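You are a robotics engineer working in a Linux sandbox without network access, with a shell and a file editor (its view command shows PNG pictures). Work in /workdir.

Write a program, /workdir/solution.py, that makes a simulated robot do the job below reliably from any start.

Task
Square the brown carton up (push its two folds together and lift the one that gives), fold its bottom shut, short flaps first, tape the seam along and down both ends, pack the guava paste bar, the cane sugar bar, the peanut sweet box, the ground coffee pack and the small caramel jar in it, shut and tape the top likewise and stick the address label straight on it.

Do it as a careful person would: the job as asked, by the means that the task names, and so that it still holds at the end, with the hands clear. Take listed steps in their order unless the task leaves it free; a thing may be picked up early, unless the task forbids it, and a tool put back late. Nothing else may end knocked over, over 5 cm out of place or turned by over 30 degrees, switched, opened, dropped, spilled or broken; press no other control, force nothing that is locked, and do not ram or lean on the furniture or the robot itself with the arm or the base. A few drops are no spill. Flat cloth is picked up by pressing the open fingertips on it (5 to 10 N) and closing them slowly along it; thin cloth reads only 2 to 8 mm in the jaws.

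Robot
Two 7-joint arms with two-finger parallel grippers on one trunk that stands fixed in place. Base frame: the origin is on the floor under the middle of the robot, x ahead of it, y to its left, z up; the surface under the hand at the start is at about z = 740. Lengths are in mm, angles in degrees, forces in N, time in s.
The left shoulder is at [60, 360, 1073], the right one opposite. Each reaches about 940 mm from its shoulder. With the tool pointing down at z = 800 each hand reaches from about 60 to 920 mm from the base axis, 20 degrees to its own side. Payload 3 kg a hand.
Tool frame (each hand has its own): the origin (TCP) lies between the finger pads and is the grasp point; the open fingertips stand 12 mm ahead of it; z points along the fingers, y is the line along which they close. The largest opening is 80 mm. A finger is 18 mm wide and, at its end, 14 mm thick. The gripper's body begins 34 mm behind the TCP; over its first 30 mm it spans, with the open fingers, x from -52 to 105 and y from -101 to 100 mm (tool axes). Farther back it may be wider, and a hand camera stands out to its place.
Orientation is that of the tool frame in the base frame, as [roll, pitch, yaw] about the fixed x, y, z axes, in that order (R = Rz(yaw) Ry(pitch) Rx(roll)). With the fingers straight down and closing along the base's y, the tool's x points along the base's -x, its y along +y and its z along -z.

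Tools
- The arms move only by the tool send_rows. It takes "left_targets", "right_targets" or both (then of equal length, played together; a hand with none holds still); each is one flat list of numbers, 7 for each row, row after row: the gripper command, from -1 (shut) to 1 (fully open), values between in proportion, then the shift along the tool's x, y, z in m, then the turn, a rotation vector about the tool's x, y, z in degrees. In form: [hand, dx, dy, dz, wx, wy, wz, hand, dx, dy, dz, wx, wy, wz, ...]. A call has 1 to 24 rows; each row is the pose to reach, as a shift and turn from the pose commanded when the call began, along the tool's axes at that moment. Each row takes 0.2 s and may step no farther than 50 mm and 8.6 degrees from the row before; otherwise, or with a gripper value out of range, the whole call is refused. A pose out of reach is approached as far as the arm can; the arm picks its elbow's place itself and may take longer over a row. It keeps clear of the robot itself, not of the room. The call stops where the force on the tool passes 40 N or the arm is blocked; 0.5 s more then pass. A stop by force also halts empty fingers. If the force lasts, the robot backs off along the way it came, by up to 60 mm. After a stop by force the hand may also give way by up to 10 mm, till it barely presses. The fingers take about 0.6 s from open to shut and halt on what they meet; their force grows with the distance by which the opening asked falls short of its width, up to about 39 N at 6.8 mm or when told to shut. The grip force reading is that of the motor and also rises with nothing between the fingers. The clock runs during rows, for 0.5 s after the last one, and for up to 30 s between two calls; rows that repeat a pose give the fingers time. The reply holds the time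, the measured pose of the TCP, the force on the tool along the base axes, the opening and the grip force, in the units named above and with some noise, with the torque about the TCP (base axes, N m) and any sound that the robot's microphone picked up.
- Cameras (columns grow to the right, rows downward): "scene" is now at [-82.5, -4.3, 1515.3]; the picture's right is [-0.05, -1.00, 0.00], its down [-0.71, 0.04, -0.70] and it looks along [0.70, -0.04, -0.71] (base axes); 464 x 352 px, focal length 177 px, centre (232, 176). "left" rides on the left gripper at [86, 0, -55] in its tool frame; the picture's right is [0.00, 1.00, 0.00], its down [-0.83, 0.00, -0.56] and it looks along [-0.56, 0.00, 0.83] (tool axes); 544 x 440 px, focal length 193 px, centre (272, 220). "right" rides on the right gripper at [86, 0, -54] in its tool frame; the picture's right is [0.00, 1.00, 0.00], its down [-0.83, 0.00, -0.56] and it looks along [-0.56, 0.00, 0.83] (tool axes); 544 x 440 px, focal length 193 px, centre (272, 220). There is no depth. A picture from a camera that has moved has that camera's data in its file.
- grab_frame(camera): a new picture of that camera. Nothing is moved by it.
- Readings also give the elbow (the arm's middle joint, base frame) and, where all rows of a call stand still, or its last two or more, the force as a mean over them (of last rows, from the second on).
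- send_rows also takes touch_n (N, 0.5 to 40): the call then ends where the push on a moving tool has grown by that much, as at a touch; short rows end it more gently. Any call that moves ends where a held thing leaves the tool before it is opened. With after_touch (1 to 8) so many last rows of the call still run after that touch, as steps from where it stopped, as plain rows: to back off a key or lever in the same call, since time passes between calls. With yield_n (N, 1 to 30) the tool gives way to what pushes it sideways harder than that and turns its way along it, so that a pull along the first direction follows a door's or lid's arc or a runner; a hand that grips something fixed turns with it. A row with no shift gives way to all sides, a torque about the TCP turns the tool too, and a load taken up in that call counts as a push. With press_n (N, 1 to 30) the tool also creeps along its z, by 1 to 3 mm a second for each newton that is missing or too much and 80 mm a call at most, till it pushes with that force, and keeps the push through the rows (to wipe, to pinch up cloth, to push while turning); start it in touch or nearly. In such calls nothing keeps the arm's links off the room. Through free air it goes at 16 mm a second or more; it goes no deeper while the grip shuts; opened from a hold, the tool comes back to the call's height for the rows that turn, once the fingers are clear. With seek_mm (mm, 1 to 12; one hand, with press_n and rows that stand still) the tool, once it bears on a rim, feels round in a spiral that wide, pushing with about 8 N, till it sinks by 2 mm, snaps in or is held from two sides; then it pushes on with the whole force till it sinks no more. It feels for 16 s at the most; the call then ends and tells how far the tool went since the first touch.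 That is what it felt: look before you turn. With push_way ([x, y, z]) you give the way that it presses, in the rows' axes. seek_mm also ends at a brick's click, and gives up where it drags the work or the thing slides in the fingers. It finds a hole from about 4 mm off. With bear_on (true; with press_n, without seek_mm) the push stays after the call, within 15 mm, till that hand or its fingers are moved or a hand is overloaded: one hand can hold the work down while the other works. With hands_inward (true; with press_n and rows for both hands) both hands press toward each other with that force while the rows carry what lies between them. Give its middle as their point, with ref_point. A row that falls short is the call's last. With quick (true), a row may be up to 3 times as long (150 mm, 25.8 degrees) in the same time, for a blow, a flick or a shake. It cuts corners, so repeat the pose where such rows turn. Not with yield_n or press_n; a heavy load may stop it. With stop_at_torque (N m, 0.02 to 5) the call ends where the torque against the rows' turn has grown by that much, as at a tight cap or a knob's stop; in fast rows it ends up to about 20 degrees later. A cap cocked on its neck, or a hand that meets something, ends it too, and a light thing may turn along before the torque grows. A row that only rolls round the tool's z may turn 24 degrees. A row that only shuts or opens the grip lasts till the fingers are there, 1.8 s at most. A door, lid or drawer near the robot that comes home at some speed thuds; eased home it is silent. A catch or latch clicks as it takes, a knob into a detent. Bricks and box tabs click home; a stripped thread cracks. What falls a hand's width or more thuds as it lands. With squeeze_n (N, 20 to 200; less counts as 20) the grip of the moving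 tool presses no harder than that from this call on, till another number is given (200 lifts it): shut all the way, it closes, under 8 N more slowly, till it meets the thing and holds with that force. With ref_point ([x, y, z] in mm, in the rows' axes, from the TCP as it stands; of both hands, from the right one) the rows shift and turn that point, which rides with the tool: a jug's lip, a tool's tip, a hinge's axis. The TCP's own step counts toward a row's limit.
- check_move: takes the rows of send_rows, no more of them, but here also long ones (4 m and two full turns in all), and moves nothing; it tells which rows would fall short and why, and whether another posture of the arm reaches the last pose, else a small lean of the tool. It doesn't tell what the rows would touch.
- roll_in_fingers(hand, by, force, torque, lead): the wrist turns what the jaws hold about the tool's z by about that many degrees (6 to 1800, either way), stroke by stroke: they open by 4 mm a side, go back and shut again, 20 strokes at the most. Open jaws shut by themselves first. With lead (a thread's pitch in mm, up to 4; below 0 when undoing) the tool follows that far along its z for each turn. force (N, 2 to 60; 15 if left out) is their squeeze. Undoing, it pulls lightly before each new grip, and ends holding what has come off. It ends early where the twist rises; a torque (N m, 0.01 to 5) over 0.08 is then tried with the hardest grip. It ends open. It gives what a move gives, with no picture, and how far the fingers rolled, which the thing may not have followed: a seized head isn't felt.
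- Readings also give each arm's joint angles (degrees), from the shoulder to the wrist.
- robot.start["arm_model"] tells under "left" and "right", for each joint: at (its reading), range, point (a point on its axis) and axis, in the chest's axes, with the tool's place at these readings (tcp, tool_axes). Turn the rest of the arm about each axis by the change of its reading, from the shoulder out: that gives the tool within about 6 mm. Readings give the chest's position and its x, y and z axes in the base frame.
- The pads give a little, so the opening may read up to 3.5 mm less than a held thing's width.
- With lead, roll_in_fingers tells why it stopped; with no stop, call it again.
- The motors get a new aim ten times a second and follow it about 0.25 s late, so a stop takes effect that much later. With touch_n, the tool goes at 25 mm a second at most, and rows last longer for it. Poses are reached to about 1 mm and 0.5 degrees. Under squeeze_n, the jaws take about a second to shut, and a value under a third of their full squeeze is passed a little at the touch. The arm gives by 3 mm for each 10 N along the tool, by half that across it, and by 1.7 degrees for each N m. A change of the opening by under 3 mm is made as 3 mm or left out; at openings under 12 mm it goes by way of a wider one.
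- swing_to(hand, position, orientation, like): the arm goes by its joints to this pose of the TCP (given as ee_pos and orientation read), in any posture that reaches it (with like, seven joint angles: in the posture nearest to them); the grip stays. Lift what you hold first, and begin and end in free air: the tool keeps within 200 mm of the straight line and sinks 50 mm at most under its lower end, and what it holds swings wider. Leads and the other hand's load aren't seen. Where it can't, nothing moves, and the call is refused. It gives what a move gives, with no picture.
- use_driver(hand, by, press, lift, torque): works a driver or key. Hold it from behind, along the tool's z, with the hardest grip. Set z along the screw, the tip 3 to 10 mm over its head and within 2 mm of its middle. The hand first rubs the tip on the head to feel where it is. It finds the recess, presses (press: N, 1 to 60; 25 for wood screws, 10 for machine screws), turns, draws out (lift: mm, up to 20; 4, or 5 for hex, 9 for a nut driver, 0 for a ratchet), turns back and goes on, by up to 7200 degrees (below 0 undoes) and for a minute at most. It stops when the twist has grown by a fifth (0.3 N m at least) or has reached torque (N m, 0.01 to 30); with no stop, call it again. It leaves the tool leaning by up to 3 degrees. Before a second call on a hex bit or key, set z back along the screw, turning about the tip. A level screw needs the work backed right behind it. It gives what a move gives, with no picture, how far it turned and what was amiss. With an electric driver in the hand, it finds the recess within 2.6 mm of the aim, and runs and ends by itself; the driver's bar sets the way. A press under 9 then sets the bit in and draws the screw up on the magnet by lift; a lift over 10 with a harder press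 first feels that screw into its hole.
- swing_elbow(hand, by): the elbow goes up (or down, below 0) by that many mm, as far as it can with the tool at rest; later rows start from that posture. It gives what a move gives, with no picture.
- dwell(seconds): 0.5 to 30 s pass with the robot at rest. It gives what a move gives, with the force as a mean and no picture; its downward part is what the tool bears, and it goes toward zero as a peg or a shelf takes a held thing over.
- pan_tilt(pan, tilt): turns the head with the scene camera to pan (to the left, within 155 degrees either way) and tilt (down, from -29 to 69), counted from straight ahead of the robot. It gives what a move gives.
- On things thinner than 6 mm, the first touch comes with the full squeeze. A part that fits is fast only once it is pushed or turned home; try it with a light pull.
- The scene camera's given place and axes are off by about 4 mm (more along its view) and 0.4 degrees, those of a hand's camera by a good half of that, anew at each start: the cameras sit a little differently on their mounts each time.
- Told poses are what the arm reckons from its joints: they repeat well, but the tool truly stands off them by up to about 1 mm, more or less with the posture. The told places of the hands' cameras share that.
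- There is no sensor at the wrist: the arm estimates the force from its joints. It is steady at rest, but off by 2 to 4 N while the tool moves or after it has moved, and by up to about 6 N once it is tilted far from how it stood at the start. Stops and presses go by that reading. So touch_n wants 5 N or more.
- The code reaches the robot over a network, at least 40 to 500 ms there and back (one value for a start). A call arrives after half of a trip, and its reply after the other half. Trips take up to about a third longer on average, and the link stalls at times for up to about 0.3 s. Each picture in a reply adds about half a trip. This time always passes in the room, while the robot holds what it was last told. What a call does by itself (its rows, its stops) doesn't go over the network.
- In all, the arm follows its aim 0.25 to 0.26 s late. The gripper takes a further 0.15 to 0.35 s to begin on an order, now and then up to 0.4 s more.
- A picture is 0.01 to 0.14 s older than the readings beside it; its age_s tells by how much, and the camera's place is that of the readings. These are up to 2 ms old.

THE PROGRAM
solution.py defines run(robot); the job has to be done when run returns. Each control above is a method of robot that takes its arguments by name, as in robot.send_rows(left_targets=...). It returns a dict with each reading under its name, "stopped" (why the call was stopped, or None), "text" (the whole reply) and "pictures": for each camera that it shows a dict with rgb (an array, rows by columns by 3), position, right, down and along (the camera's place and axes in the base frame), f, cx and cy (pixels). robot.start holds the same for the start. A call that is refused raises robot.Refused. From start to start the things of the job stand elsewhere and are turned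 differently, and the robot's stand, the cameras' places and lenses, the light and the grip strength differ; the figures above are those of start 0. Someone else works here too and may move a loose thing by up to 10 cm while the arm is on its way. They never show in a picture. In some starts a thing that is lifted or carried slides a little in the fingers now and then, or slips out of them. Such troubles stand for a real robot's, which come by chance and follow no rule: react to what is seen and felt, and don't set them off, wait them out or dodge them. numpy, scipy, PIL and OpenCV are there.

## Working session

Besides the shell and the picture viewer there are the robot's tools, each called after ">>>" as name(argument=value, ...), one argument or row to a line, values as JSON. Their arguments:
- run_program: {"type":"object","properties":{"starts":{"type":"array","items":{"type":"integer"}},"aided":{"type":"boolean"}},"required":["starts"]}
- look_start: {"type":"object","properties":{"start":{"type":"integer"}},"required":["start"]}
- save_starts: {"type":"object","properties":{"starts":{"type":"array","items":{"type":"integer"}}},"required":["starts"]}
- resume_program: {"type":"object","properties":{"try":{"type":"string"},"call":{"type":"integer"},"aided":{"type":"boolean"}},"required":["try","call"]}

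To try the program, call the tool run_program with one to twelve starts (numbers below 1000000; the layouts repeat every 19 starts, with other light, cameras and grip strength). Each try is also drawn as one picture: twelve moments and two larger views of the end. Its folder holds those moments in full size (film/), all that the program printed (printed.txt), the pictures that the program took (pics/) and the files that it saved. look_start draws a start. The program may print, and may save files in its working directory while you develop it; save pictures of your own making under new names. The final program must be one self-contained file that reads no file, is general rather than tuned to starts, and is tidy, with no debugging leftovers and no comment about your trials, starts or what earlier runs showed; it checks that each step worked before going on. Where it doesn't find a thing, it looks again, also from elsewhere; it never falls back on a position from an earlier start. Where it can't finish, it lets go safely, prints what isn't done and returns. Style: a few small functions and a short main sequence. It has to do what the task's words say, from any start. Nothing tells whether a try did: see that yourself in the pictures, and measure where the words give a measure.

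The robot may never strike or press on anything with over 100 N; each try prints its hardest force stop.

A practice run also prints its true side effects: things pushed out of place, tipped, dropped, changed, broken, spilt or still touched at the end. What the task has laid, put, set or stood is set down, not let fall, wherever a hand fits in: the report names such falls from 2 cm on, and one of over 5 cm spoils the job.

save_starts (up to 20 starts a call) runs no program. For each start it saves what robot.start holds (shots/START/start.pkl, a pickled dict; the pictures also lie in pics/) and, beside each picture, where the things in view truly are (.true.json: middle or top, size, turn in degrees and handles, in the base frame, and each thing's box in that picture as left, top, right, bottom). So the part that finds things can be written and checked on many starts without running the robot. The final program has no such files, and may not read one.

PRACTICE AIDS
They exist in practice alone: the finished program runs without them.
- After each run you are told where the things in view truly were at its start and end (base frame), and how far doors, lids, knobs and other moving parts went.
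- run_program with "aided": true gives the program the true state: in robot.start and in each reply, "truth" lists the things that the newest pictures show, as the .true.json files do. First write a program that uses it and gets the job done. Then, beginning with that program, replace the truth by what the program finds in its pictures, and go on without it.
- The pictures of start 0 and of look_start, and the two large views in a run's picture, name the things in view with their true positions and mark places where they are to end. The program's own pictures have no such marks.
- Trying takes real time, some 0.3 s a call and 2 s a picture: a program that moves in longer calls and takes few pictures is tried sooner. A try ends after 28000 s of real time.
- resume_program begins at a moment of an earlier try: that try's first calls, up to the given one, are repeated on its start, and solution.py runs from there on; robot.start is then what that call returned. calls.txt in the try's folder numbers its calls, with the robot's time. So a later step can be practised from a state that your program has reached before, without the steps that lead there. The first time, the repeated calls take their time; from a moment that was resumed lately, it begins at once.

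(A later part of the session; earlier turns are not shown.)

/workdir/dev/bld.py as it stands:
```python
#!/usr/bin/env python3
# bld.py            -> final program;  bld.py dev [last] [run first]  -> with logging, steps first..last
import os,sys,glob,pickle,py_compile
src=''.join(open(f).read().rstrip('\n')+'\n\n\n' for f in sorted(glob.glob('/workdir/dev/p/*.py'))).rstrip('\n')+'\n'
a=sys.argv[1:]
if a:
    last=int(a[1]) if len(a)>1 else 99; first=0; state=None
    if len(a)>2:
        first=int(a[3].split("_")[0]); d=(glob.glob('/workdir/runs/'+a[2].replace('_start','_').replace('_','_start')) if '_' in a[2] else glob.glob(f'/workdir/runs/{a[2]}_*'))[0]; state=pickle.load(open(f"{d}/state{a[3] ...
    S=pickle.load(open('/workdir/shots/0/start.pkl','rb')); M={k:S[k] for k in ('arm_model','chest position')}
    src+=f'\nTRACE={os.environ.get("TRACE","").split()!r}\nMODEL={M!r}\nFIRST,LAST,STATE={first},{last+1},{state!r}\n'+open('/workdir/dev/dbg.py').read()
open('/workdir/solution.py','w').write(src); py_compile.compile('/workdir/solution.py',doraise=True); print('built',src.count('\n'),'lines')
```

```bash
cd /workdir/dev; ls; ls p; wc -l p/*.py; diff -r p p_178 | head -120
```

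```text
bld.py
body1.py
body2.py
body3.py
bx.sh
cl.sh
col.py
cst.py
dbg.py
e1.py
e10.py
e11.py
e12.py
e13.py
e14.py
e15.py
e16.py
e2.py
e3.py
e4.py
e5.py
e6.py
e7.py
e8.py
e8tape.py
e9.py
e_tmp.py
ed.py
ev.py
f1.sh
fake.py
fl.py
fp.py
geo.py
gp.py
hx.py
kin.py
lab.py
last.sh
lay.json
ld.py
lg.sh
lib0.py
log.txt
mk.sh
mklay.py
mont.py
mp.py
p
p_106
p_109
p_117
p_119
p_128
p_131
p_134
p_143
p_146
p_147
p_148
p_158
p_166
p_170
p_177
p_178
pk.py
plan.py
ps.py
sh.sh
show.sh
slips.py
sm.sh
sq.py
t1.py
t10.py
t11.py
t12.py
t13.py
t2.py
t20.py
t21.py
t22.py
t23.py
t24.py
t25.py
t26.py
t27.py
t28.py
t29.py
t3.py
t30.py
t31.py
t32.py
t4.py
t40.py
t41.py
t42.py
t5.py
t50.py
t51.py
t52.py
t53.py
t54.py
t55.py
t56.py
t57.py
t58.py
t59.py
t6.py
t60.py
t61.py
t62.py
t63.py
t64.py
t65.py
t66.py
t67.py
t68.py
t69.py
t7.py
t70.py
t71.py
t72.py
t73.py
t74.py
t75.py
t76.py
t77.py
t78.py
t79.py
t8.py
t80.py
t9.py
tail.py
tails.py
tc.py
th.py
th2.py
tp.py
tr.sh
unf.py
ver.py
vis.py
vis2.py
vis3.py
vis4.py
vt1.py
vt2.py
x.py
x1.py
x10.py
x11.py
x12.py
x2.py
x3.py
x4.py
x5.py
x6.py
x7.py
x8.py
x9.py
x_drop.py
x_lab.py
x_lab0.py
x_lab2.py
x_sw.py
xp.py
a_core.py
b_shapes.py
c_see.py
d_bench.py
e_square.py
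f_flaps.py
g_tape.py
h_flip.py
i_pack.py
j_label.py
k_main.py
  305 p/a_core.py
  151 p/b_shapes.py
  153 p/c_see.py
  145 p/d_bench.py
  153 p/e_square.py
  108 p/f_flaps.py
  316 p/g_tape.py
   79 p/h_flip.py
  110 p/i_pack.py
   93 p/j_label.py
   66 p/k_main.py
 1679 total
diff -r p/a_core.py p_178/a_core.py
10c10
< from itertools import product, tee
---
> from itertools import product
diff -r p/d_bench.py p_178/d_bench.py
72,78c72,82
<         """Look for things that lie on one side of the table. What is found cannot be taken for a later one."""
<         lookouts = self.lookouts("left" if names[0] in GOODS else "right")
<         for number, (name, views) in enumerate(zip(names, tee(lookouts, len(names)))):
<             hidden = self.carton.blocks() + self.obstacles(*names[number:])
<             thing = next(filter(None, (spot(view, name, hidden) for (view,) in views)), None)
<             require(thing, f"the {name} is not to be seen")
<             self.things[name] = thing
---
>         """Look for things that lie on one side of the table."""
>         missing = list(names)
>         for (view,) in self.lookouts("left" if names[0] in GOODS else "right"):
>             for name in list(missing):
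>                 thing = spot(view, name, self.carton.blocks() + self.obstacles(*missing))
>                 if thing:
>                     self.things[name] = thing
>                     missing.remove(name)
>             if not missing:
>                 return
>         raise Failed("not to be seen: " + ", ".join(missing))
diff -r p/g_tape.py p_178/g_tape.py
166c166
< def hold_down(bench, u, w, R, height, force):
---
> def hold_down(bench, u, w, R, height):
171c171
<     bench.press("left", force, -Z, rows=10, bear_on=True)
---
>     bench.press("left", 28, -Z, rows=10, bear_on=True)
229c229
<     hold_down(bench, -70, 0, down(-carton.u, -10), 75, 28)
---
>     hold_down(bench, -70, 0, down(-carton.u, -10), 75)
248,251c248
<     """Roll along the seam. Half way, the left hand gives way and holds the carton at its side instead.
< 
<     It holds lightly there, since a carton that stands on its flaps sways under the weight of both hands.
<     """
---
>     """Roll along the seam. Half way, the left hand gives way and holds the carton at its side instead."""
255c252
<     hold_down(bench, -30, 68, down(carton.w, -47), 35, 13)
---
>     hold_down(bench, -30, 68, down(carton.w, -47), 35)
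263d259
<     bench.press("left", 26, -Z, rows=4, bear_on=True)
diff -r p/i_pack.py p_178/i_pack.py
64,66c64
<         neighbour = min(others, key=lambda other: thing.distance(bench.things[other]))
<         bench.find(neighbour)
<         bring_into_the_open(bench, neighbour, False)
---
>         bring_into_the_open(bench, min(others, key=lambda other: thing.distance(bench.things[other])), False)
```

```bash
cd /workdir/dev; cat p/i_pack.py; cat p/d_bench.py; cat p/k_main.py
```

```text
# ---------------------------------------------------------------- packing

# The flattest bars lie at the ends, where the short flaps dip in as they are folded.
Slot = namedtuple("Slot", "u w z pitches roll facing")
SLOTS = {GUAVA: Slot(64, -14, -52, (10,), -28, 1), CANE: Slot(-64, -14, -54, (10,), 28, 1),
         PEANUT: Slot(0, 27, -66, (31,), 0, 1), COFFEE: Slot(0, 27, -28, (26, 18, 38), 0, 1),
         JAR: Slot(0, -51, -41, (31,), 0, -1)}
Style = namedtuple("Style", "twist pitch roll by_its_end", defaults=(0, False))
ANY_STYLE = [Style(twist + half, pitch, roll, by_its_end)
             for roll, by_its_end in ((0, False), (0, True), (10, False), (-10, False), (20, False), (-20, False))
             for twist in (0, 15, -15, 30, -30, 38, -38) for pitch in (26, 10, 38, 46) for half in (0, 180)]


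def goods_grasp(name, thing, style):
    (length, width, height), (twist, pitch, roll, by_its_end) = GOODS[name], style
    along = by_its_end * np.sign(cs(twist)[0]) * (18 - length / 2)
    opening = min(80, width + (28 if twist % 180 and name != JAR else 20))
    return thing.at(along, 0, height - (pitch > 12) * 4), down(heading(thing.yaw + twist), pitch, roll), opening


def best_grasp(bench, name, thing, styles):
    """The style in which to take a thing, and the room that this leaves."""
    def clearance(style):
        return bench.grasp_room("left", goods_grasp(name, thing, style), bench.around(name), ease=0.3)

    style = roomiest(styles, clearance, 4)
    return style, clearance(style)


def packing_styles(name):
    return [Style(twist, pitch) for pitch in SLOTS[name].pitches
            for twist in range(0, 360, 20 if name == JAR else 180)]


def lift_goods(bench, name, style):
    way = bench.approach("left", name, lambda thing: goods_grasp(name, thing, style))
    bench.take("left", way, GOODS[name][1], 4 + abs(style.roll) / 2)
    bench.shift("left", 40 * Z, step=12)


def set_down(bench, name, p):
    bench.move(left=(p + 60 * Z,))
    bench.lower("left", p)
    require(bench.pose("left")[0][2] < p[2] + 10, "something is under it")
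    bench.grip("left", GOODS[name][1] + 10)
    bench.shift("left", 200 * Z)


def work_clearance(bench):
    """A function that tells how far blocks keep from where the carton is going to be worked on."""
    area = skin(block((610, work_spot(bench)["y"] + 140, TABLE), (280, 200, 10)), 20)
    if bench.carton.stance != "lying":
        return partial(gap, area)
    flat = flat_spot(bench.obstacles(*GOODS))
    return lambda blocks: min(gap(area, blocks), flat_clearance(flat, blocks) - 9)


def bring_into_the_open(bench, name, neighbours_too=True):
    """Take a thing in whatever way it can be taken, and put it where the hand has room."""
    thing, from_work = bench.things[name], work_clearance(bench)
    style, _ = best_grasp(bench, name, thing, ANY_STYLE)
    others = [other for other in GOODS if other != name and other in bench.things]
    if others and neighbours_too and room([goods_grasp(name, thing, style)], bench.obstacles(name)) < 0:
        neighbour = min(others, key=lambda other: thing.distance(bench.things[other]))
        bench.find(neighbour)
        bring_into_the_open(bench, neighbour, False)
        style, _ = best_grasp(bench, name, thing, ANY_STYLE)
    level = style._replace(twist=0, roll=0)

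    def clearance(spot):
        body, = replace(spot, form=Form(bar(*GOODS[name]))).blocks()
        free = min(gap(skin(body), bench.obstacles(name)) - 15, from_work([body]) - 10)
        if free < 0:
            return free - 50
        return min(free, *(bench.grasp_room("left", goods_grasp(name, spot, way), bench.around(name), ease=1)
                           for way in (level, packing_styles(name)[0])))

    edge = left_edge(*next(bench.lookouts("left")))
    spots = [replace(thing, x=x, y=y, yaw=yaw)
             for x, y, yaw in product(range(600, 790, 30), np.arange(250, edge - 85, 30), (0, 90))]
    spot = roomiest(sorted(spots, key=thing.distance), clearance, 12)
    lift_goods(bench, name, style)
    p, R, _ = goods_grasp(name, spot, level)
    bench.shift("left", 50 * Z)
    bench.carry("left", p + 90 * Z, R)
    set_down(bench, name, p)
    bench.find(name)


def make_room(bench):
    from_work = work_clearance(bench)
    for name in sorted(GOODS, key=lambda name: -bench.things[name].y):
        if from_work(bench.things[name].body()) < 0:
            bring_into_the_open(bench, name)


def pack(bench, name):
    carton, slot = bench.measure_carton(), SLOTS[name]
    bench.find(name)
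    if best_grasp(bench, name, bench.things[name], packing_styles(name))[1] < 1:
        bring_into_the_open(bench, name)
    style, _ = best_grasp(bench, name, bench.things[name], packing_styles(name))
    lift_goods(bench, name, style)
    p, R = carton.at(slot.u, slot.w, slot.z), down(slot.facing * carton.w, style.pitch, slot.facing * slot.roll)
    high, beside = lifted(bench.aim["left"])[0], vec(640, carton.y + 280, 1000)
    bench.move(left=(0.7 * high + 0.3 * beside,))  # away from the table's edges
    bench.swing("left", beside, down(Y, style.pitch))
    bench.move(left=(vec(*p[:2], 990), R))
    set_down(bench, name, p)
    del bench.things[name]
# ---------------------------------------------------------------- finding things

# Where to look from (y toward the hand's own side), and how far to tilt the hand.
LOOKOUTS = ((620, 330, 1100, 0), (700, 480, 1060, 0), (800, 260, 1100, 12), (560, 100, 1200, 0))
TURNS = (-25, 25, -50, 50)  # by which a pushed carton may have turned


def fit_thing(view, name, guess):
    return fit([view], name, guess, x=8, y=8, yaw=0 if name == JAR else 6)


def spot(view, name, hidden):
    """The thing as it lies in a view, in the form that accounts for most of its colour, or None."""
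    def best(form):
        found, tried = [(1.15, None)], []
        while len(found) < 4 and found[-1][0] < 1.45:
            guess, score = search(view, name, form, yaws, hidden + tried, view.picture["position"][0] + 440)
            thing, share = fit_thing(view, name, guess)
            likely = score > 0.35 and share > 0.65 and view.shows(name, thing.blocks())
            found.append((likely * (score + share), thing))
            tried += guess.blocks()
        return max(found, key=lambda result: result[0])[1]

    yaws = {JAR: [0], LABEL: range(-60, 61, 10), GUN: range(-180, 180, 10)}.get(name, range(-90, 90, 10))
    return max(filter(None, map(best, FORMS[name])), key=partial(view.covered, name), default=None)


def lifted(way, height=960):
    """A way point above a grasp, high enough to clear the flaps and near enough to be reached."""
    (x, y, z), R, *_ = way
    return vec(min(x, 800), y, max(z, height)), R


def grasp_ways(way):
    """From high above to the grasp, and up again."""
    p, R, _ = way
    return [(p - 130 * R[:, 2] + 90 * Z, R), (p - 130 * R[:, 2], R), (p, R), (p + 40 * Z, R), lifted(way)]


def arm_room(hand, way, obstacles):
    """How far the hand, on its way in to a grasp, and the bulge on the forearm's left side keep from obstacles."""
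    p, R, opening = way
    ahead = unit((p - SHOULDERS[hand]) * (1, 1, 0))
    bulge = p - 207 * R[:, 2] - 88 * ahead + 80 * np.cross(Z, ahead)
    return min(room([(p - back * R[:, 2], R, opening) for back in (0, 60, 130)], obstacles),
               gap(bulge[None], obstacles) - 55)


class Bench(Arms):
    """The arms, with what their cameras have found on the table."""

    def __init__(self, robot):
        super().__init__(robot)
        self.things, self.carton, self.gun_place, self.taken = {}, None, None, None

    def view(self, hand):
        return View(self.robot.grab_frame(camera=hand)["pictures"][hand])

    def lookouts(self, *hands):
        """Views of the table from one place after another."""
        for x, y, z, tilt in LOOKOUTS:
            for hand in hands:
                place = vec(x, SIDES[hand] * max(y, 200 * (len(hands) - 1)), z)
                if np.linalg.norm(self.aim[hand][0] - place) > 5:
                    self.swing(hand, place, down(-X, -tilt))
            yield [self.view(hand) for hand in hands]

    def obstacles(self, *but):
        return [b for name, thing in self.things.items() if name not in but for b in thing.body()]

    def find(self, *names):
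        """Look for things that lie on one side of the table. What is found cannot be taken for a later one."""
        lookouts = self.lookouts("left" if names[0] in GOODS else "right")
        for number, (name, views) in enumerate(zip(names, tee(lookouts, len(names)))):
            hidden = self.carton.blocks() + self.obstacles(*names[number:])
            thing = next(filter(None, (spot(view, name, hidden) for (view,) in views)), None)
            require(thing, f"the {name} is not to be seen")
            self.things[name] = thing

    def around(self, name):
        return self.obstacles(name) + self.carton.blocks()

    def grasp_room(self, hand, way, obstacles, ease=2.0):
        """The room that the arm has at a grasp, or its joints (at ease mm a degree) where that is less."""
        free = arm_room(hand, way, [*obstacles, TABLE_TOP])
        if free < -10:
            return free - 50
        margin = self.linkage[hand].posture(grasp_ways(way))[1] - 5
        return min(free, 2 * margin, ease * margin)

    def approach(self, hand, name, grasp, like=None):
        """Hover before a thing, seeing that it still lies there. Gives the way point that grasps it."""
        for _ in range(4):
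            before = self.things[name]
            way = grasp(before)
            high, hover, *_ = grasp_ways(way)
            self.swing(hand, *high, like or self.linkage[hand].posture(grasp_ways(way))[0])
            self.move(**{hand: (*hover, way[2])})
            self.things[name], share = fit_thing(self.view(hand), name, before)
            if share < 0.72:
                self.shift(hand, 90 * Z)
                self.find(name)
            elif before.distance(self.things[name]) < 12:
                return grasp(self.things[name])
        raise Failed(f"the {name} does not stay in its place")

    def take(self, hand, way, width, leeway=4):
        """Move in, shut the fingers and see that something of that width is between them."""
        p, R, opening = way
        self.move(**{hand: (p - 40 * R[:, 2], R, opening)})
        require(not self.move(**{hand: way}, step=5, touch_n=14), "something is in the way of the fingers")
        self.grip(hand, 0)
        if abs(self.width(hand) + 1 - width) > leeway:
            self.grip(hand, opening)
            raise Failed("the fingers have missed")
        self.taken, self.fallen = way, False

    def find_flat_carton(self):
        for views in self.lookouts(*SIDES):
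            guess = max((search(view, "card", Form(bar(272, 412, 12)), range(-30, 31, 10)) for view in views),
                        key=lambda result: result[1])[0]
            self.carton, share = fit(views, "card", Carton(guess.x, guess.y, guess.yaw, "lying", 2), x=16, y=16, yaw=6)
            if share > 0.9:
                return self.carton
        raise Failed("the carton is not to be seen")

    def measure_carton(self, turns=(), **expected):
        """Look at the carton from both sides, allowing that it has turned or that a flap has stayed behind."""
        before, pose = self.carton, dict(x=12, y=12, yaw=6, corner=8)
        bends = {} if before.stance == "lying" else dict(near=16, far=16, left=16, right=16)
        for height in (1190, 1250):
            for hand, side in SIDES.items():
                self.swing(hand, vec(600, before.y + 220 * side, height), down(side * Y, -22))
            views = [self.view(hand) for hand in SIDES]
            guess = fit(views, "card", replace(before, **expected), **pose)[0] if expected else before
            turned = [replace(guess, yaw=guess.yaw + angle) for angle in turns]
            stayed = [replace(guess, **{flap: getattr(before, flap)}) for flap in expected
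                      if expected[flap] * getattr(before, flap) < -100]
            seen, share = fit(views, "card", guess, *turned, *stayed, **pose, **bends)
            if share > 0.88:
                self.carton = seen
                return seen
        raise Failed("the carton does not look as it should")


# ---------------------------------------------------------------- the job

def survey(bench):
    bench.park()
    bench.find_flat_carton()
    bench.find(GUN, LABEL)
    bench.find(*GOODS)


def let_go(bench):
    """Put what a hand still holds back where it was taken, and bring both hands up and away."""
    for hand in ("right", "left"):
        p, R = bench.pose(hand)
        bench.aim[hand] = (p, R, bench.aim[hand][2])
        holds = bench.aim[hand][2] == 0 and bench.width(hand) > 15
        if not holds:
            bench.grip(hand, max(bench.aim[hand][2], 30))
        with suppress(Failed):
            bench.shift(hand, 40 * Z, step=6)
        bench.withdraw(hand)
        if holds:
            p, R, opening = bench.taken
            bench.carry(hand, *lifted(bench.taken, 1080))
            bench.move(**{hand: (p + 30 * Z,)})
            bench.lower(hand, p)
            bench.grip(hand, opening)
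            bench.shift(hand, 230 * Z)
        bench.park(hand)


def attempt(bench, title, step):
    """Do a step, and after trouble look at the carton afresh and do it again. True once it is done."""
    for tries in range(8):
        try:
            if tries:
                let_go(bench)
                if bench.carton and bench.carton.stance != "lying":
                    bench.measure_carton(turns=TURNS)
            step(bench)
            return True
        except (Failed, bench.robot.Refused) as trouble:
            print(f"Trouble at '{title}': {trouble}")
    return False


STEPS = [("find the things", survey), ("make room", make_room),
         ("square the carton up", square_up), ("stand it bottom up", stand_up),
         ("spread the long bottom flaps", spread_long_flaps), ("fold the short bottom flaps", shut_short_flaps),
         ("fold the long bottom flaps", shut_long_flaps), ("tape the bottom", tape_shut),
         ("turn the carton over", turn_over), ("set it straight", move_to_work_spot),
         ("spread the long top flaps", spread_long_flaps), ("spread the short top flaps", spread_short_flaps),
         *((f"pack the {name}", partial(pack, name=name)) for name in SLOTS),
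         ("fold the short top flaps", shut_short_flaps), ("fold the long top flaps", shut_long_flaps),
         ("tape the top", tape_shut), ("lay the label on it", place_label), ("press the label on", press_label_on),
         ("put the gun back", return_gun), ("clear the hands", Bench.park)]


def run(robot):
    bench = Bench(robot)
    for number, (title, step) in enumerate(STEPS):
        if not attempt(bench, title, step):
            print("Not done: " + "; ".join(title for title, _ in STEPS[number:-1]))
            attempt(bench, "let go", let_go)
            return
```

```bash
cd /workdir/dev; cat p/a_core.py
```

```text
"""Make up a carton, pack it, tape it shut and label it with a two-armed robot.

Lengths are in mm, angles in degrees and forces in N, in the robot's base frame.
A way point is (position, rotation, jaw opening); a None or missing entry stays as it is.
"""
from collections import namedtuple
from contextlib import suppress
from dataclasses import dataclass, replace
from functools import partial
from itertools import product, tee

import cv2
import numpy as np
from scipy.ndimage import binary_erosion, binary_fill_holes
from scipy.spatial.transform import Rotation

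X, Y, Z = np.eye(3)
TABLE = 740.0
SIDES = {"left": 1, "right": -1}
SHOULDERS = {hand: np.array([60.0, 360 * side, 1073]) for hand, side in SIDES.items()}
RESTS = {hand: np.array([620.0, 330 * side, 1100]) for hand, side in SIDES.items()}


class Failed(Exception):
    """A step did not work."""


def require(condition, complaint):
    if not condition:
        raise Failed(complaint)


# ---------------------------------------------------------------- geometry

def vec(*values):
    return np.array(values, float)


def unit(v):
    return v / np.linalg.norm(v)


def cs(angle):
    return np.cos(np.radians(angle)), np.sin(np.radians(angle))


def heading(yaw):
    return vec(*cs(yaw), 0)


def bearing(v):
    return np.degrees(np.arctan2(v[1], v[0]))


def turn(axis, angle):
    return cv2.Rodrigues(axis * np.radians(angle))[0]


def frame(z, x):
    """Axes with that z, and x as near to the given one as it can be."""
    z = unit(z)
    x = unit(x - z * (x @ z))
    return np.column_stack([x, np.cross(z, x), z])


def down(camera, pitch=0.0, roll=0.0):
    """Fingers down, the camera toward a level direction and raised by pitch."""
    c, s = cs(pitch)
    return turn(camera, roll) @ frame(s * camera - c * Z, camera)


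def raised(point, height):
    return (point[0] + height * Z, *point[1:])


def steps(start, end, step):
    return np.linspace(start, end, int(np.ceil(abs(end - start) / step)) + 1)


def roomiest(options, clearance, enough):
    """The first option that leaves room enough, else the one that leaves most."""
    tried = []
    for option in options:
        tried.append((clearance(option), option))
        if tried[-1][0] >= enough:
            break
    return max(tried, key=lambda result: result[0])[1]


# ---------------------------------------------------------------- the arms

def nearer(hand, point):
    return point - 40 * unit((point - SHOULDERS[hand]) * (1, 1, 0))


class Linkage:
    """An arm's joints, after the robot's own model of them."""

    def __init__(self, start, hand):
        model, chest = start["arm_model"][hand], vec(*start["chest position"])
        self.hand, self.zero, self.axes = hand, vec(*model["at"]), np.array(model["axis"], float)
        self.points, self.tcp, self.tool = model["point"] + chest, model["tcp"] + chest, np.transpose(model["tool_axes"])
        self.low, self.high = np.transpose(model["range"])
        self.low[3] = 37  # the elbow is as good as stretched there
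        self.low[4], self.high[4] = -105, 105  # farther on, the wrist has flipped over

    def forward(self, angles):
        """The tool's pose, and how each joint moves it."""
        R, shift, points, axes = np.eye(3), np.zeros(3), [], []
        for point, axis, angle in zip(self.points, self.axes, angles - self.zero):
            points.append(R @ point + shift)
            axes.append(R @ axis)
            R = turn(axes[-1], angle) @ R
            shift = points[-1] - R @ point
        p = R @ self.tcp + shift
        return p, R @ self.tool, np.vstack([np.cross(axes, p - points).T / 300, np.transpose(axes)])

    def reach(self, angles, p, R):
        """Joint angles near the given ones that give a pose, and how far they keep from their ends and a straight wrist."""
        for _ in range(20):
            there, axes, jacobian = self.forward(angles)
            error = np.r_[(p - there) / 300, cv2.Rodrigues(R @ axes.T)[0].ravel()]
            if np.linalg.norm(error) < 0.004:
                return angles, min(*(angles - self.low), *(self.high - angles), 8 + abs(angles[5]))
            push = np.linalg.solve(jacobian @ jacobian.T + 0.001 * np.eye(6), error)
            angles = angles + np.degrees(jacobian.T @ push) * min(1, 0.4 / np.linalg.norm(error))
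        return angles, -90

    def usual(self, p, R, swivel=0):
        """Roughly the joint angles for a pose with the elbow up, or swivelled aside."""
        azimuth = -SIDES[self.hand] * bearing(p - 200 * R[:, 2] - SHOULDERS[self.hand])
        last = azimuth + SIDES[self.hand] * bearing(-R[:, 0])
        return vec(azimuth - 0.7 * swivel, 25, swivel, 105, 0, 60, (last + 225) % 360 - 225)

    def posture(self, ways):
        """The joint angles in which to begin these way points, and how far they then keep from their ends."""
        def trial(swivel):
            results = [(self.usual(*ways[0][:2], swivel), 90)]
            for way in ways:
                results.append(self.reach(results[-1][0], *way[:2]))
            return results[1][0], min(margin for _, margin in results)

        return roomiest(map(trial, (0, 35, -35)), lambda result: result[1], 20)


class Arms:
    """Leads the hands through way points and keeps the newest readings."""

    def __init__(self, robot):
        self.robot, self.last, self.sounds, self.fallen = robot, robot.start, [], False
        self.linkage = {hand: Linkage(robot.start, hand) for hand in SIDES}
        self.aim = {hand: (*self.pose(hand), 0 if self.last[hand + "_finger_force"] > 8
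                           else self.width(hand)) for hand in SIDES}

    def pose(self, hand):
        angles = self.last[hand + "_orientation"]
        return (vec(*self.last[hand + "_ee_pos"]),
                Rotation.from_euler("xyz", angles, degrees=True).as_matrix())

    def force(self, hand):
        return vec(*self.last[hand + "_force"])

    def width(self, hand):
        return min(80.0, self.last[hand + "_width"])

    def call(self, tool, hands, **arguments):
        """Use a tool that moves. True if it ended at a touch that was asked for."""
        self.last = getattr(self.robot, tool)(**arguments)
        text, stopped = self.last["text"], self.last["stopped"] or ""
        for line in text.splitlines():
            if line.startswith("heard:"):
                self.sounds += line[6:].replace(",", " ").split()
        for hand in hands:
            self.aim[hand] = (*self.pose(hand), self.aim[hand][2])
        if "left the tool" in stopped:
            self.fallen = True
            raise Failed("it slipped out of the fingers")
        if "as much as was asked" in stopped:
            return True
        require(not stopped, stopped)
        return False

    def play(self, paths, **options):
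        """Send way points, one for each row, as one call."""
        before = dict(self.aim)
        for hand, path in paths.items():
            origin, axes, _ = before[hand]
            options[hand + "_targets"] = [round(float(value), 6) for p, R, opening in path for value in (
                opening / 40 - 1, *axes.T @ (p - origin) / 1000,
                *Rotation.from_matrix(axes.T @ R).as_rotvec(degrees=True))]
            self.aim[hand] = path[-1]
        if self.call("send_rows", paths, **options):
            return True
        for hand, path in paths.items():
            p, R, opening = path[-1]
            (there, axes), force = self.pose(hand), self.force(hand)
            if "out of reach" in self.last["text"]:
                require(np.linalg.norm(there - p) < 8 and np.trace(axes.T @ R) > 2.995, "a pose was out of reach")
            elif "press_n" in options:
                way = before[hand][1] @ options.get("push_way", Z)
                self.aim[hand] = (there + way * max(0, -force @ way) / 2.7, R, opening)
            elif np.linalg.norm(there - p) < 15 and (
                    np.linalg.norm(p - before[hand][0]) < 60 or np.linalg.norm(force) > 5):
                self.aim[hand] = path[-1]
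        return False

    def move(self, left=None, right=None, step=35.0, swivel=7.5, **options):
        """Go through way points in straight lines, step and swivel being the most for a row."""
        goals = {hand: way if isinstance(way, list) else [way]
                 for hand, way in (("left", left), ("right", right)) if way is not None}
        paths = {hand: [self.aim[hand]] for hand in goals}
        for i in range(max(map(len, goals.values()))):
            legs = {}
            for hand, way in goals.items():
                start, given = paths[hand][-1], (*way[min(i, len(way) - 1)], None, None)
                p, R, opening = (old if new is None else new for old, new in zip(start, given))
                legs[hand] = (start, p - start[0], Rotation.from_matrix(start[1].T @ R).as_rotvec(), opening)
            rows = int(np.ceil(max(max(1, np.linalg.norm(shift) / step, np.degrees(np.linalg.norm(spin)) / swivel)
                                   for _, shift, spin, _ in legs.values()) - 1e-6))
            for (hand, (start, shift, spin, opening)), k in product(legs.items(), np.arange(1, rows + 1) / rows):
                paths[hand].append((start[0] + k * shift, start[1] @ Rotation.from_rotvec(k * spin).as_matrix(), opening))
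        return any(self.play({hand: path[i:i + 24] for hand, path in paths.items()}, **options)
                   for i in range(1, len(paths[hand]), 24))

    def shift(self, hand, by, **options):
        return self.move(**{hand: (self.aim[hand][0] + by,)}, **options)

    def grip(self, hand, opening):
        self.move(**{hand: [(None, None, opening)] * 5})

    def press(self, hand, force, way, rows=8, **options):
        """Creep along a direction until the hand pushes with that force."""
        self.move(**{hand: [self.aim[hand]] * rows}, **self.pushing(hand, force, way), **options)

    def rub(self, hand, by, force, way, **options):
        """Shift the hand while it pushes along another direction."""
        self.shift(hand, by, **self.pushing(hand, force, way), **options)

    def pushing(self, hand, force, way):
        return dict(press_n=force, push_way=(self.aim[hand][1].T @ way).tolist())

    def withdraw(self, hand):
        """Go up and over to the hand's own side, as far as the arm gets without turning the hand."""
        p = self.aim[hand][0]
        height = np.clip(p[2] + 100, 1080, max(1200, p[2]))
        for place in (nearer(hand, p) if p[2] > 900 else p, RESTS[hand]):
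            with suppress(Failed):
                self.move(**{hand: (vec(*place[:2], height),)}, step=20)

    def swing(self, hand, position, rotation, like=None):
        """Go by the joints to a pose in free air or to just short of it, if need be by way of the hand's resting place."""
        def go(p, R, posture):
            with suppress(self.robot.Refused):
                self.call("swing_to", [hand], hand=hand, position=p.tolist(), like=[*map(float, posture)],
                          orientation=Rotation.from_matrix(R).as_euler("xyz", degrees=True).tolist())
                return True

        def arrive():
            return go(position, rotation, like) or go(nearer(hand, position), rotation, like)

        linkage = self.linkage[hand]
        like = linkage.usual(position, rotation) if like is None else like
        if not arrive():
            self.withdraw(hand)
            now, rest = vec(*self.last[hand + "_joint angles"]), linkage.posture([(RESTS[hand], down(-X))])[0]
            for angles in np.linspace(now, rest, 2 + int(abs(now - rest).max() / 70))[1:]:
                (x, y, z), R, _ = linkage.forward(angles)
                go(vec(x, y, max(z, 1050)), R, angles)
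            require(arrive(), "the arm finds no way there")

    def carry(self, hand, position, rotation):
        """Go to a pose in a straight line if the joints allow it, else up and round by the joints."""
        p, R, _ = self.aim[hand]
        angles, spin = vec(*self.last[hand + "_joint angles"]), cv2.Rodrigues(R.T @ rotation)[0]
        for k in np.linspace(0, 1, 9)[1:]:
            angles, margin = self.linkage[hand].reach(angles, p + k * (position - p), R @ cv2.Rodrigues(k * spin)[0])
            if margin < 8:
                self.move(**{hand: lifted(self.aim[hand])})
                self.swing(hand, position + 120 * Z, rotation)
                break
        self.move(**{hand: (position, rotation)})

    def lower(self, hand, position):
        """Go down to a place, or until the load stands on something."""
        for _ in range(4):
            height = self.aim[hand][0][2]
            if not self.move(**{hand: (position,)}, step=5, touch_n=10) or self.aim[hand][0][2] > height - 3:
                return

    def elbow(self, hand, height):
        self.call("swing_elbow", [], hand=hand, by=float(height - self.last[hand + "_elbow"][2]))

    def elbow_outward(self, hand):
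        """Bring an elbow from the inner side over the top, in swings so short that the tool stays in place."""
        p, R, _ = self.aim[hand]
        for _ in range(8):
            angles = vec(*self.last[hand + "_joint angles"])
            if angles[2] < 25:
                self.swing(hand, p, R, self.linkage[hand].reach(angles + (-12, 0, 18, 0, 0, 0, 0), p, R)[0])

    def park(self, *hands):
        for hand in hands or SIDES:
            self.swing(hand, RESTS[hand], down(-X))
```

```bash
cd /workdir/dev; cp -r p p_183; ./bld.py; python -c "import ast;ast.parse(open('/workdir/solution.py').read())"; wc -l ../solution.py; tail -12 ../solution.py
```

```text
built 1683 lines
1683 ../solution.py
         ("fold the short top flaps", shut_short_flaps), ("fold the long top flaps", shut_long_flaps),
         ("tape the top", tape_shut), ("lay the label on it", place_label), ("press the label on", press_label_on),
         ("put the gun back", return_gun), ("clear the hands", Bench.park)]


def run(robot):
    bench = Bench(robot)
    for number, (title, step) in enumerate(STEPS):
        if not attempt(bench, title, step):
            print("Not done: " + "; ".join(title for title, _ in STEPS[number:-1]))
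            attempt(bench, "let go", let_go)
            return
```

>>> run_program(
  starts=[240,241,242,243,244,245,246,247,248,249,250,251],
)

```text
start 240: the program ran to its end; ended at 1362 s after 616 calls; force stops 0; side effects: none; picture: runs/183_start240/film.png
truly, at the start (base frame, mm): brown carton middle [664.0, 110.0, 742.0], turned -76.0 degrees; guava paste bar middle [606.0, 307.0, 756.0], turned -79.0 degrees; brown carton inside top [621.0, 99.0, 828.0], turned -76.0 degrees; cane sugar bar middle [773.0, 333.0, 754.0], turned -78.0 degrees; peanut sweet box middle [928.0, 256.0, 757.0], turned -74.0 degrees; ground coffee pack middle [875.0, 444.0, 759.0], turned 156.0 degrees; small caramel jar middle [601.0, 459.0, 770.0], turned -116.0 degrees; address label middle [737.0, -512.0, 815.0], turned -61.0 degrees; brown carton back bottom flap middle [615.0, -78.0, 752.0], turned to 0.0 degrees (shut 90.0, open 0.0); brown carton back wall middle [706.0, -55.0, 752.0], turned to 178.0 degrees (shut 90.0, open 0.0); brown carton front bottom flap middle [573.0, 87.0, 742.0], turned to 0.0 degrees (shut 90.0, open 0.0); brown carton back top flap middle [797.0, -32.0, 752.0], turned to 0.0 degrees (shut 90.0, open 0.0); brown carton left wall middle [655.0, 144.0, 749.0], turned to 2.0 degrees (shut 90.0, open 0.0); brown carton left bottom flap middle [568.0, 122.0, 749.0], turned to 0.0 degrees (shut 90.0, open 0.0); red tape gun middle [761.0, -326.0, 769.0], turned 5.0 degrees; brown carton left top flap middle [743.0, 166.0, 749.0], turned to 0.0 degrees (shut 90.0, open 0.0)
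truly, at the end (base frame, mm): brown carton middle [562.0, -87.0, 792.0], turned 133.0 degrees; address label middle [592.0, -55.0, 845.0], turned -137.0 degrees; brown carton left top flap middle [679.0, -85.0, 839.0], turned to 89.9 degrees (shut 90.0, open 0.0); red tape gun middle [762.0, -327.0, 769.0], turned 5.0 degrees; brown carton front top flap middle [594.0, -58.0, 843.0], turned to 90.1 degrees (shut 90.0, open 0.0); brown carton left wall middle [708.0, -117.0, 792.0], turned to 89.8 degrees (shut 90.0, open 0.0); label feeder middle [760.0, -500.0, 777.0], turned -61.0 degrees; brown carton right top flap middle [572.0, 30.0, 839.0], turned to 89.9 degrees (shut 90.0, open 0.0); brown carton right wall middle [542.0, 62.0, 792.0], turned to 89.8 degrees (shut 90.0, open 0.0); brown carton back top flap middle [657.0, 2.0, 843.0], turned to 90.0 degrees (shut 90.0, open 0.0); brown carton back wall middle [689.0, 32.0, 792.0], turned to 90.2 degrees (shut 90.0, open 0.0)
truly, parts that move: brown carton back bottom flap turns from 90 (shut) to 0 (open) degrees: 0 at the start, -91.4 to 90.3 on the way, 90 at the end; brown carton back wall turns from 90 (shut) to 0 (open) degrees: 178 at the start, 45 to 178 on the way, 90.2 at the end; brown carton front bottom flap turns from 90 (shut) to 0 (open) degrees: 0 at the start, -108.8 to 90.3 on the way, 90 at the end; brown carton back top flap turns from 90 (shut) to 0 (open) degrees: 0 at the start, -109 to 90.3 on the way, 90 at the end; brown carton left wall turns from 90 (shut) to 0 (open) degrees: 2 at the start, 2 to 135 on the way, 89.8 at the end; brown carton left bottom flap turns from 90 (shut) to 0 (open) degrees: 0 at the start, 0 to 128.5 on the way, 89.7 at the end; brown carton left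 top flap turns from 90 (shut) to 0 (open) degrees: 0 at the start, -99.6 to 127.7 on the way, 89.9 at the end; brown carton front top flap turns from 90 (shut) to 0 (open) degrees: 0 at the start, -89.4 to 90.3 on the way, 90.1 at the end
Trouble at 'pack the peanut sweet box': something is under it
Trouble at 'fold the long top flaps': stopped in row 1 (left hand): the arm was blocked (hand on something outside); the commanded pose is now the measured one

start 241: the program ran to its end; ended at 1120 s after 533 calls; force stops 1, the hardest at 40 N; side effects: none; picture: runs/183_start241/film.png
truly, at the start (base frame, mm): guava paste bar middle [599.0, 365.0, 756.0], turned -108.0 degrees; brown carton inside top [665.0, 125.0, 828.0], turned -90.0 degrees; cane sugar bar middle [688.0, 309.0, 754.0], turned -69.0 degrees; peanut sweet box middle [890.0, 330.0, 757.0], turned -9.0 degrees; ground coffee pack middle [736.0, 512.0, 759.0], turned 178.0 degrees; small caramel jar middle [615.0, 477.0, 770.0], turned -46.0 degrees; address label middle [695.0, -435.0, 815.0], turned -90.0 degrees; brown carton back bottom flap middle [616.0, -45.0, 752.0], turned to 0.0 degrees (shut 90.0, open 0.0); brown carton back wall middle [710.0, -45.0, 752.0], turned to 178.0 degrees (shut 90.0, open 0.0); brown carton front bottom flap middle [616.0, 125.0, 742.0], turned to 0.0 degrees (shut 90.0, open 0.0); brown carton left bottom flap middle [620.0, 160.0, 749.0], turned to 0.0 degrees (shut 90.0, open 0.0); brown carton left wall middle [710.0, 160.0, 749.0], turned to 2.0 degrees (shut 90.0, open 0.0); brown carton back top flap middle [804.0, -45.0, 752.0], turned to 0.0 degrees (shut 90.0, open 0.0); red tape gun middle [724.0, -266.0, 769.0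], turned 2.0 degrees; brown carton front top flap middle [804.0, 125.0, 742.0], turned to 0.0 degrees (shut 90.0, open 0.0)
truly, at the end (base frame, mm): brown carton middle [560.0, -58.0, 792.0], turned 135.0 degrees; address label middle [597.0, -24.0, 845.0], turned -135.0 degrees; label feeder middle [721.0, -435.0, 777.0], turned -90.0 degrees; red tape gun middle [724.0, -269.0, 769.0], turned 2.0 degrees; brown carton right top flap middle [565.0, 62.0, 839.0], turned to 89.9 degrees (shut 90.0, open 0.0); brown carton left top flap middle [674.0, -52.0, 839.0], turned to 89.9 degrees (shut 90.0, open 0.0); brown carton back top flap middle [649.0, 38.0, 843.0], turned to 90.1 degrees (shut 90.0, open 0.0); brown carton front top flap middle [591.0, -28.0, 843.0], turned to 90.2 degrees (shut 90.0, open 0.0); brown carton right wall middle [534.0, 92.0, 792.0], turned to 87.9 degrees (shut 90.0, open 0.0); brown carton left wall middle [706.0, -82.0, 792.0], turned to 87.9 degrees (shut 90.0, open 0.0); brown carton back wall middle [679.0, 68.0, 792.0], turned to 92.1 degrees (shut 90.0, open 0.0)
truly, parts that move: brown carton back bottom flap turns from 90 (shut) to 0 (open) degrees: 0 at the start, -89.5 to 90.3 on the way, 90 at the end; brown carton back wall turns from 90 (shut) to 0 (open) degrees: 178 at the start, 45 to 178 on the way, 92.1 at the end; brown carton front bottom flap turns from 90 (shut) to 0 (open) degrees: 0 at the start, -108.7 to 90.3 on the way, 90 at the end; brown carton left bottom flap turns from 90 (shut) to 0 (open) degrees: 0 at the start, 0 to 123.7 on the way, 89.7 at the end; brown carton left wall turns from 90 (shut) to 0 (open) degrees: 2 at the start, 2 to 135 on the way, 87.9 at the end; brown carton back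 top flap turns from 90 (shut) to 0 (open) degrees: 0 at the start, -112.4 to 90.3 on the way, 90.1 at the end; brown carton front top flap turns from 90 (shut) to 0 (open) degrees: 0 at the start, -89.3 to 90.3 on the way, 90.2 at the end; brown carton left top flap turns from 90 (shut) to 0 (open) degrees: 0 at the start, -100.8 to 127.1 on the way, 89.9 at the end
Trouble at 'square the carton up': stopped in row 2 (right hand): the force on the tool passed its limit at 40 N (the readings are from after the stop); the commanded pose is now the measured one

start 242: the program ran to its end; ended at 1187 s after 546 calls; force stops 0; side effects: none; picture: runs/183_start242/film.png
truly, at the start (base frame, mm): guava paste bar middle [571.0, 178.0, 756.0], turned -99.0 degrees; brown carton inside top [682.0, 0.0, 828.0], turned -93.0 degrees; cane sugar bar middle [662.0, 209.0, 754.0], turned -66.0 degrees; peanut sweet box middle [845.0, 184.0, 757.0], turned -68.0 degrees; ground coffee pack middle [815.0, 351.0, 759.0], turned -49.0 degrees; small caramel jar middle [576.0, 306.0, 770.0], turned -73.0 degrees; address label middle [660.0, -624.0, 815.0], turned -85.0 degrees; brown carton back bottom flap middle [622.0, -166.0, 752.0], turned to 0.0 degrees (shut 90.0, open 0.0); brown carton back wall middle [716.0, -172.0, 752.0], turned to 178.0 degrees (shut 90.0, open 0.0); brown carton left bottom flap middle [639.0, 38.0, 749.0], turned to 0.0 degrees (shut 90.0, open 0.0); brown carton front bottom flap middle [633.0, 3.0, 742.0], turned to 0.0 degrees (shut 90.0, open 0.0); brown carton left wall middle [728.0, 33.0, 749.0], turned to 2.0 degrees (shut 90.0, open 0.0)
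truly, at the end (base frame, mm): brown carton middle [566.0, -86.0, 792.0], turned 137.0 degrees; address label middle [597.0, -49.0, 845.0], turned -133.0 degrees; brown carton left top flap middle [682.0, -77.0, 839.0], turned to 89.8 degrees (shut 90.0, open 0.0); red tape gun middle [742.0, -427.0, 769.0], turned 7.0 degrees; brown carton front top flap middle [596.0, -55.0, 843.0], turned to 90.1 degrees (shut 90.0, open 0.0); brown carton left wall middle [714.0, -106.0, 792.0], turned to 89.5 degrees (shut 90.0, open 0.0); brown carton right top flap middle [568.0, 32.0, 839.0], turned to 89.8 degrees (shut 90.0, open 0.0); brown carton back top flap middle [654.0, 10.0, 843.0], turned to 90.0 degrees (shut 90.0, open 0.0); brown carton right wall middle [536.0, 61.0, 792.0], turned to 89.5 degrees (shut 90.0, open 0.0); brown carton back wall middle [684.0, 41.0, 792.0], turned to 90.5 degrees (shut 90.0, open 0.0); label feeder middle [686.0, -622.0, 777.0], turned -85.0 degrees
truly, parts that move: brown carton back bottom flap turns from 90 (shut) to 0 (open) degrees: 0 at the start, -89.5 to 90.3 on the way, 90 at the end; brown carton back wall turns from 90 (shut) to 0 (open) degrees: 178 at the start, 45 to 178 on the way, 90.5 at the end; brown carton left bottom flap turns from 90 (shut) to 0 (open) degrees: 0 at the start, 0 to 127.7 on the way, 89.7 at the end; brown carton front bottom flap turns from 90 (shut) to 0 (open) degrees: 0 at the start, -109.1 to 90.3 on the way, 90 at the end; brown carton left wall turns from 90 (shut) to 0 (open) degrees: 2 at the start, 2 to 135 on the way, 89.5 at the end; brown carton back top flap turns from 90 (shut) to 0 (open) degrees: 0 at the start, -107.9 to 90.3 on the way, 90 at the end; brown carton left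 top flap turns from 90 (shut) to 0 (open) degrees: 0 at the start, -99.3 to 125.4 on the way, 89.8 at the end; brown carton front top flap turns from 90 (shut) to 0 (open) degrees: 0 at the start, -89.1 to 90.5 on the way, 90.1 at the end
Trouble at 'turn the carton over': it slipped out of the fingers

start 243: the program ran to its end; ended at 1145 s after 490 calls; force stops 0; side effects: none; picture: runs/183_start243/film.png
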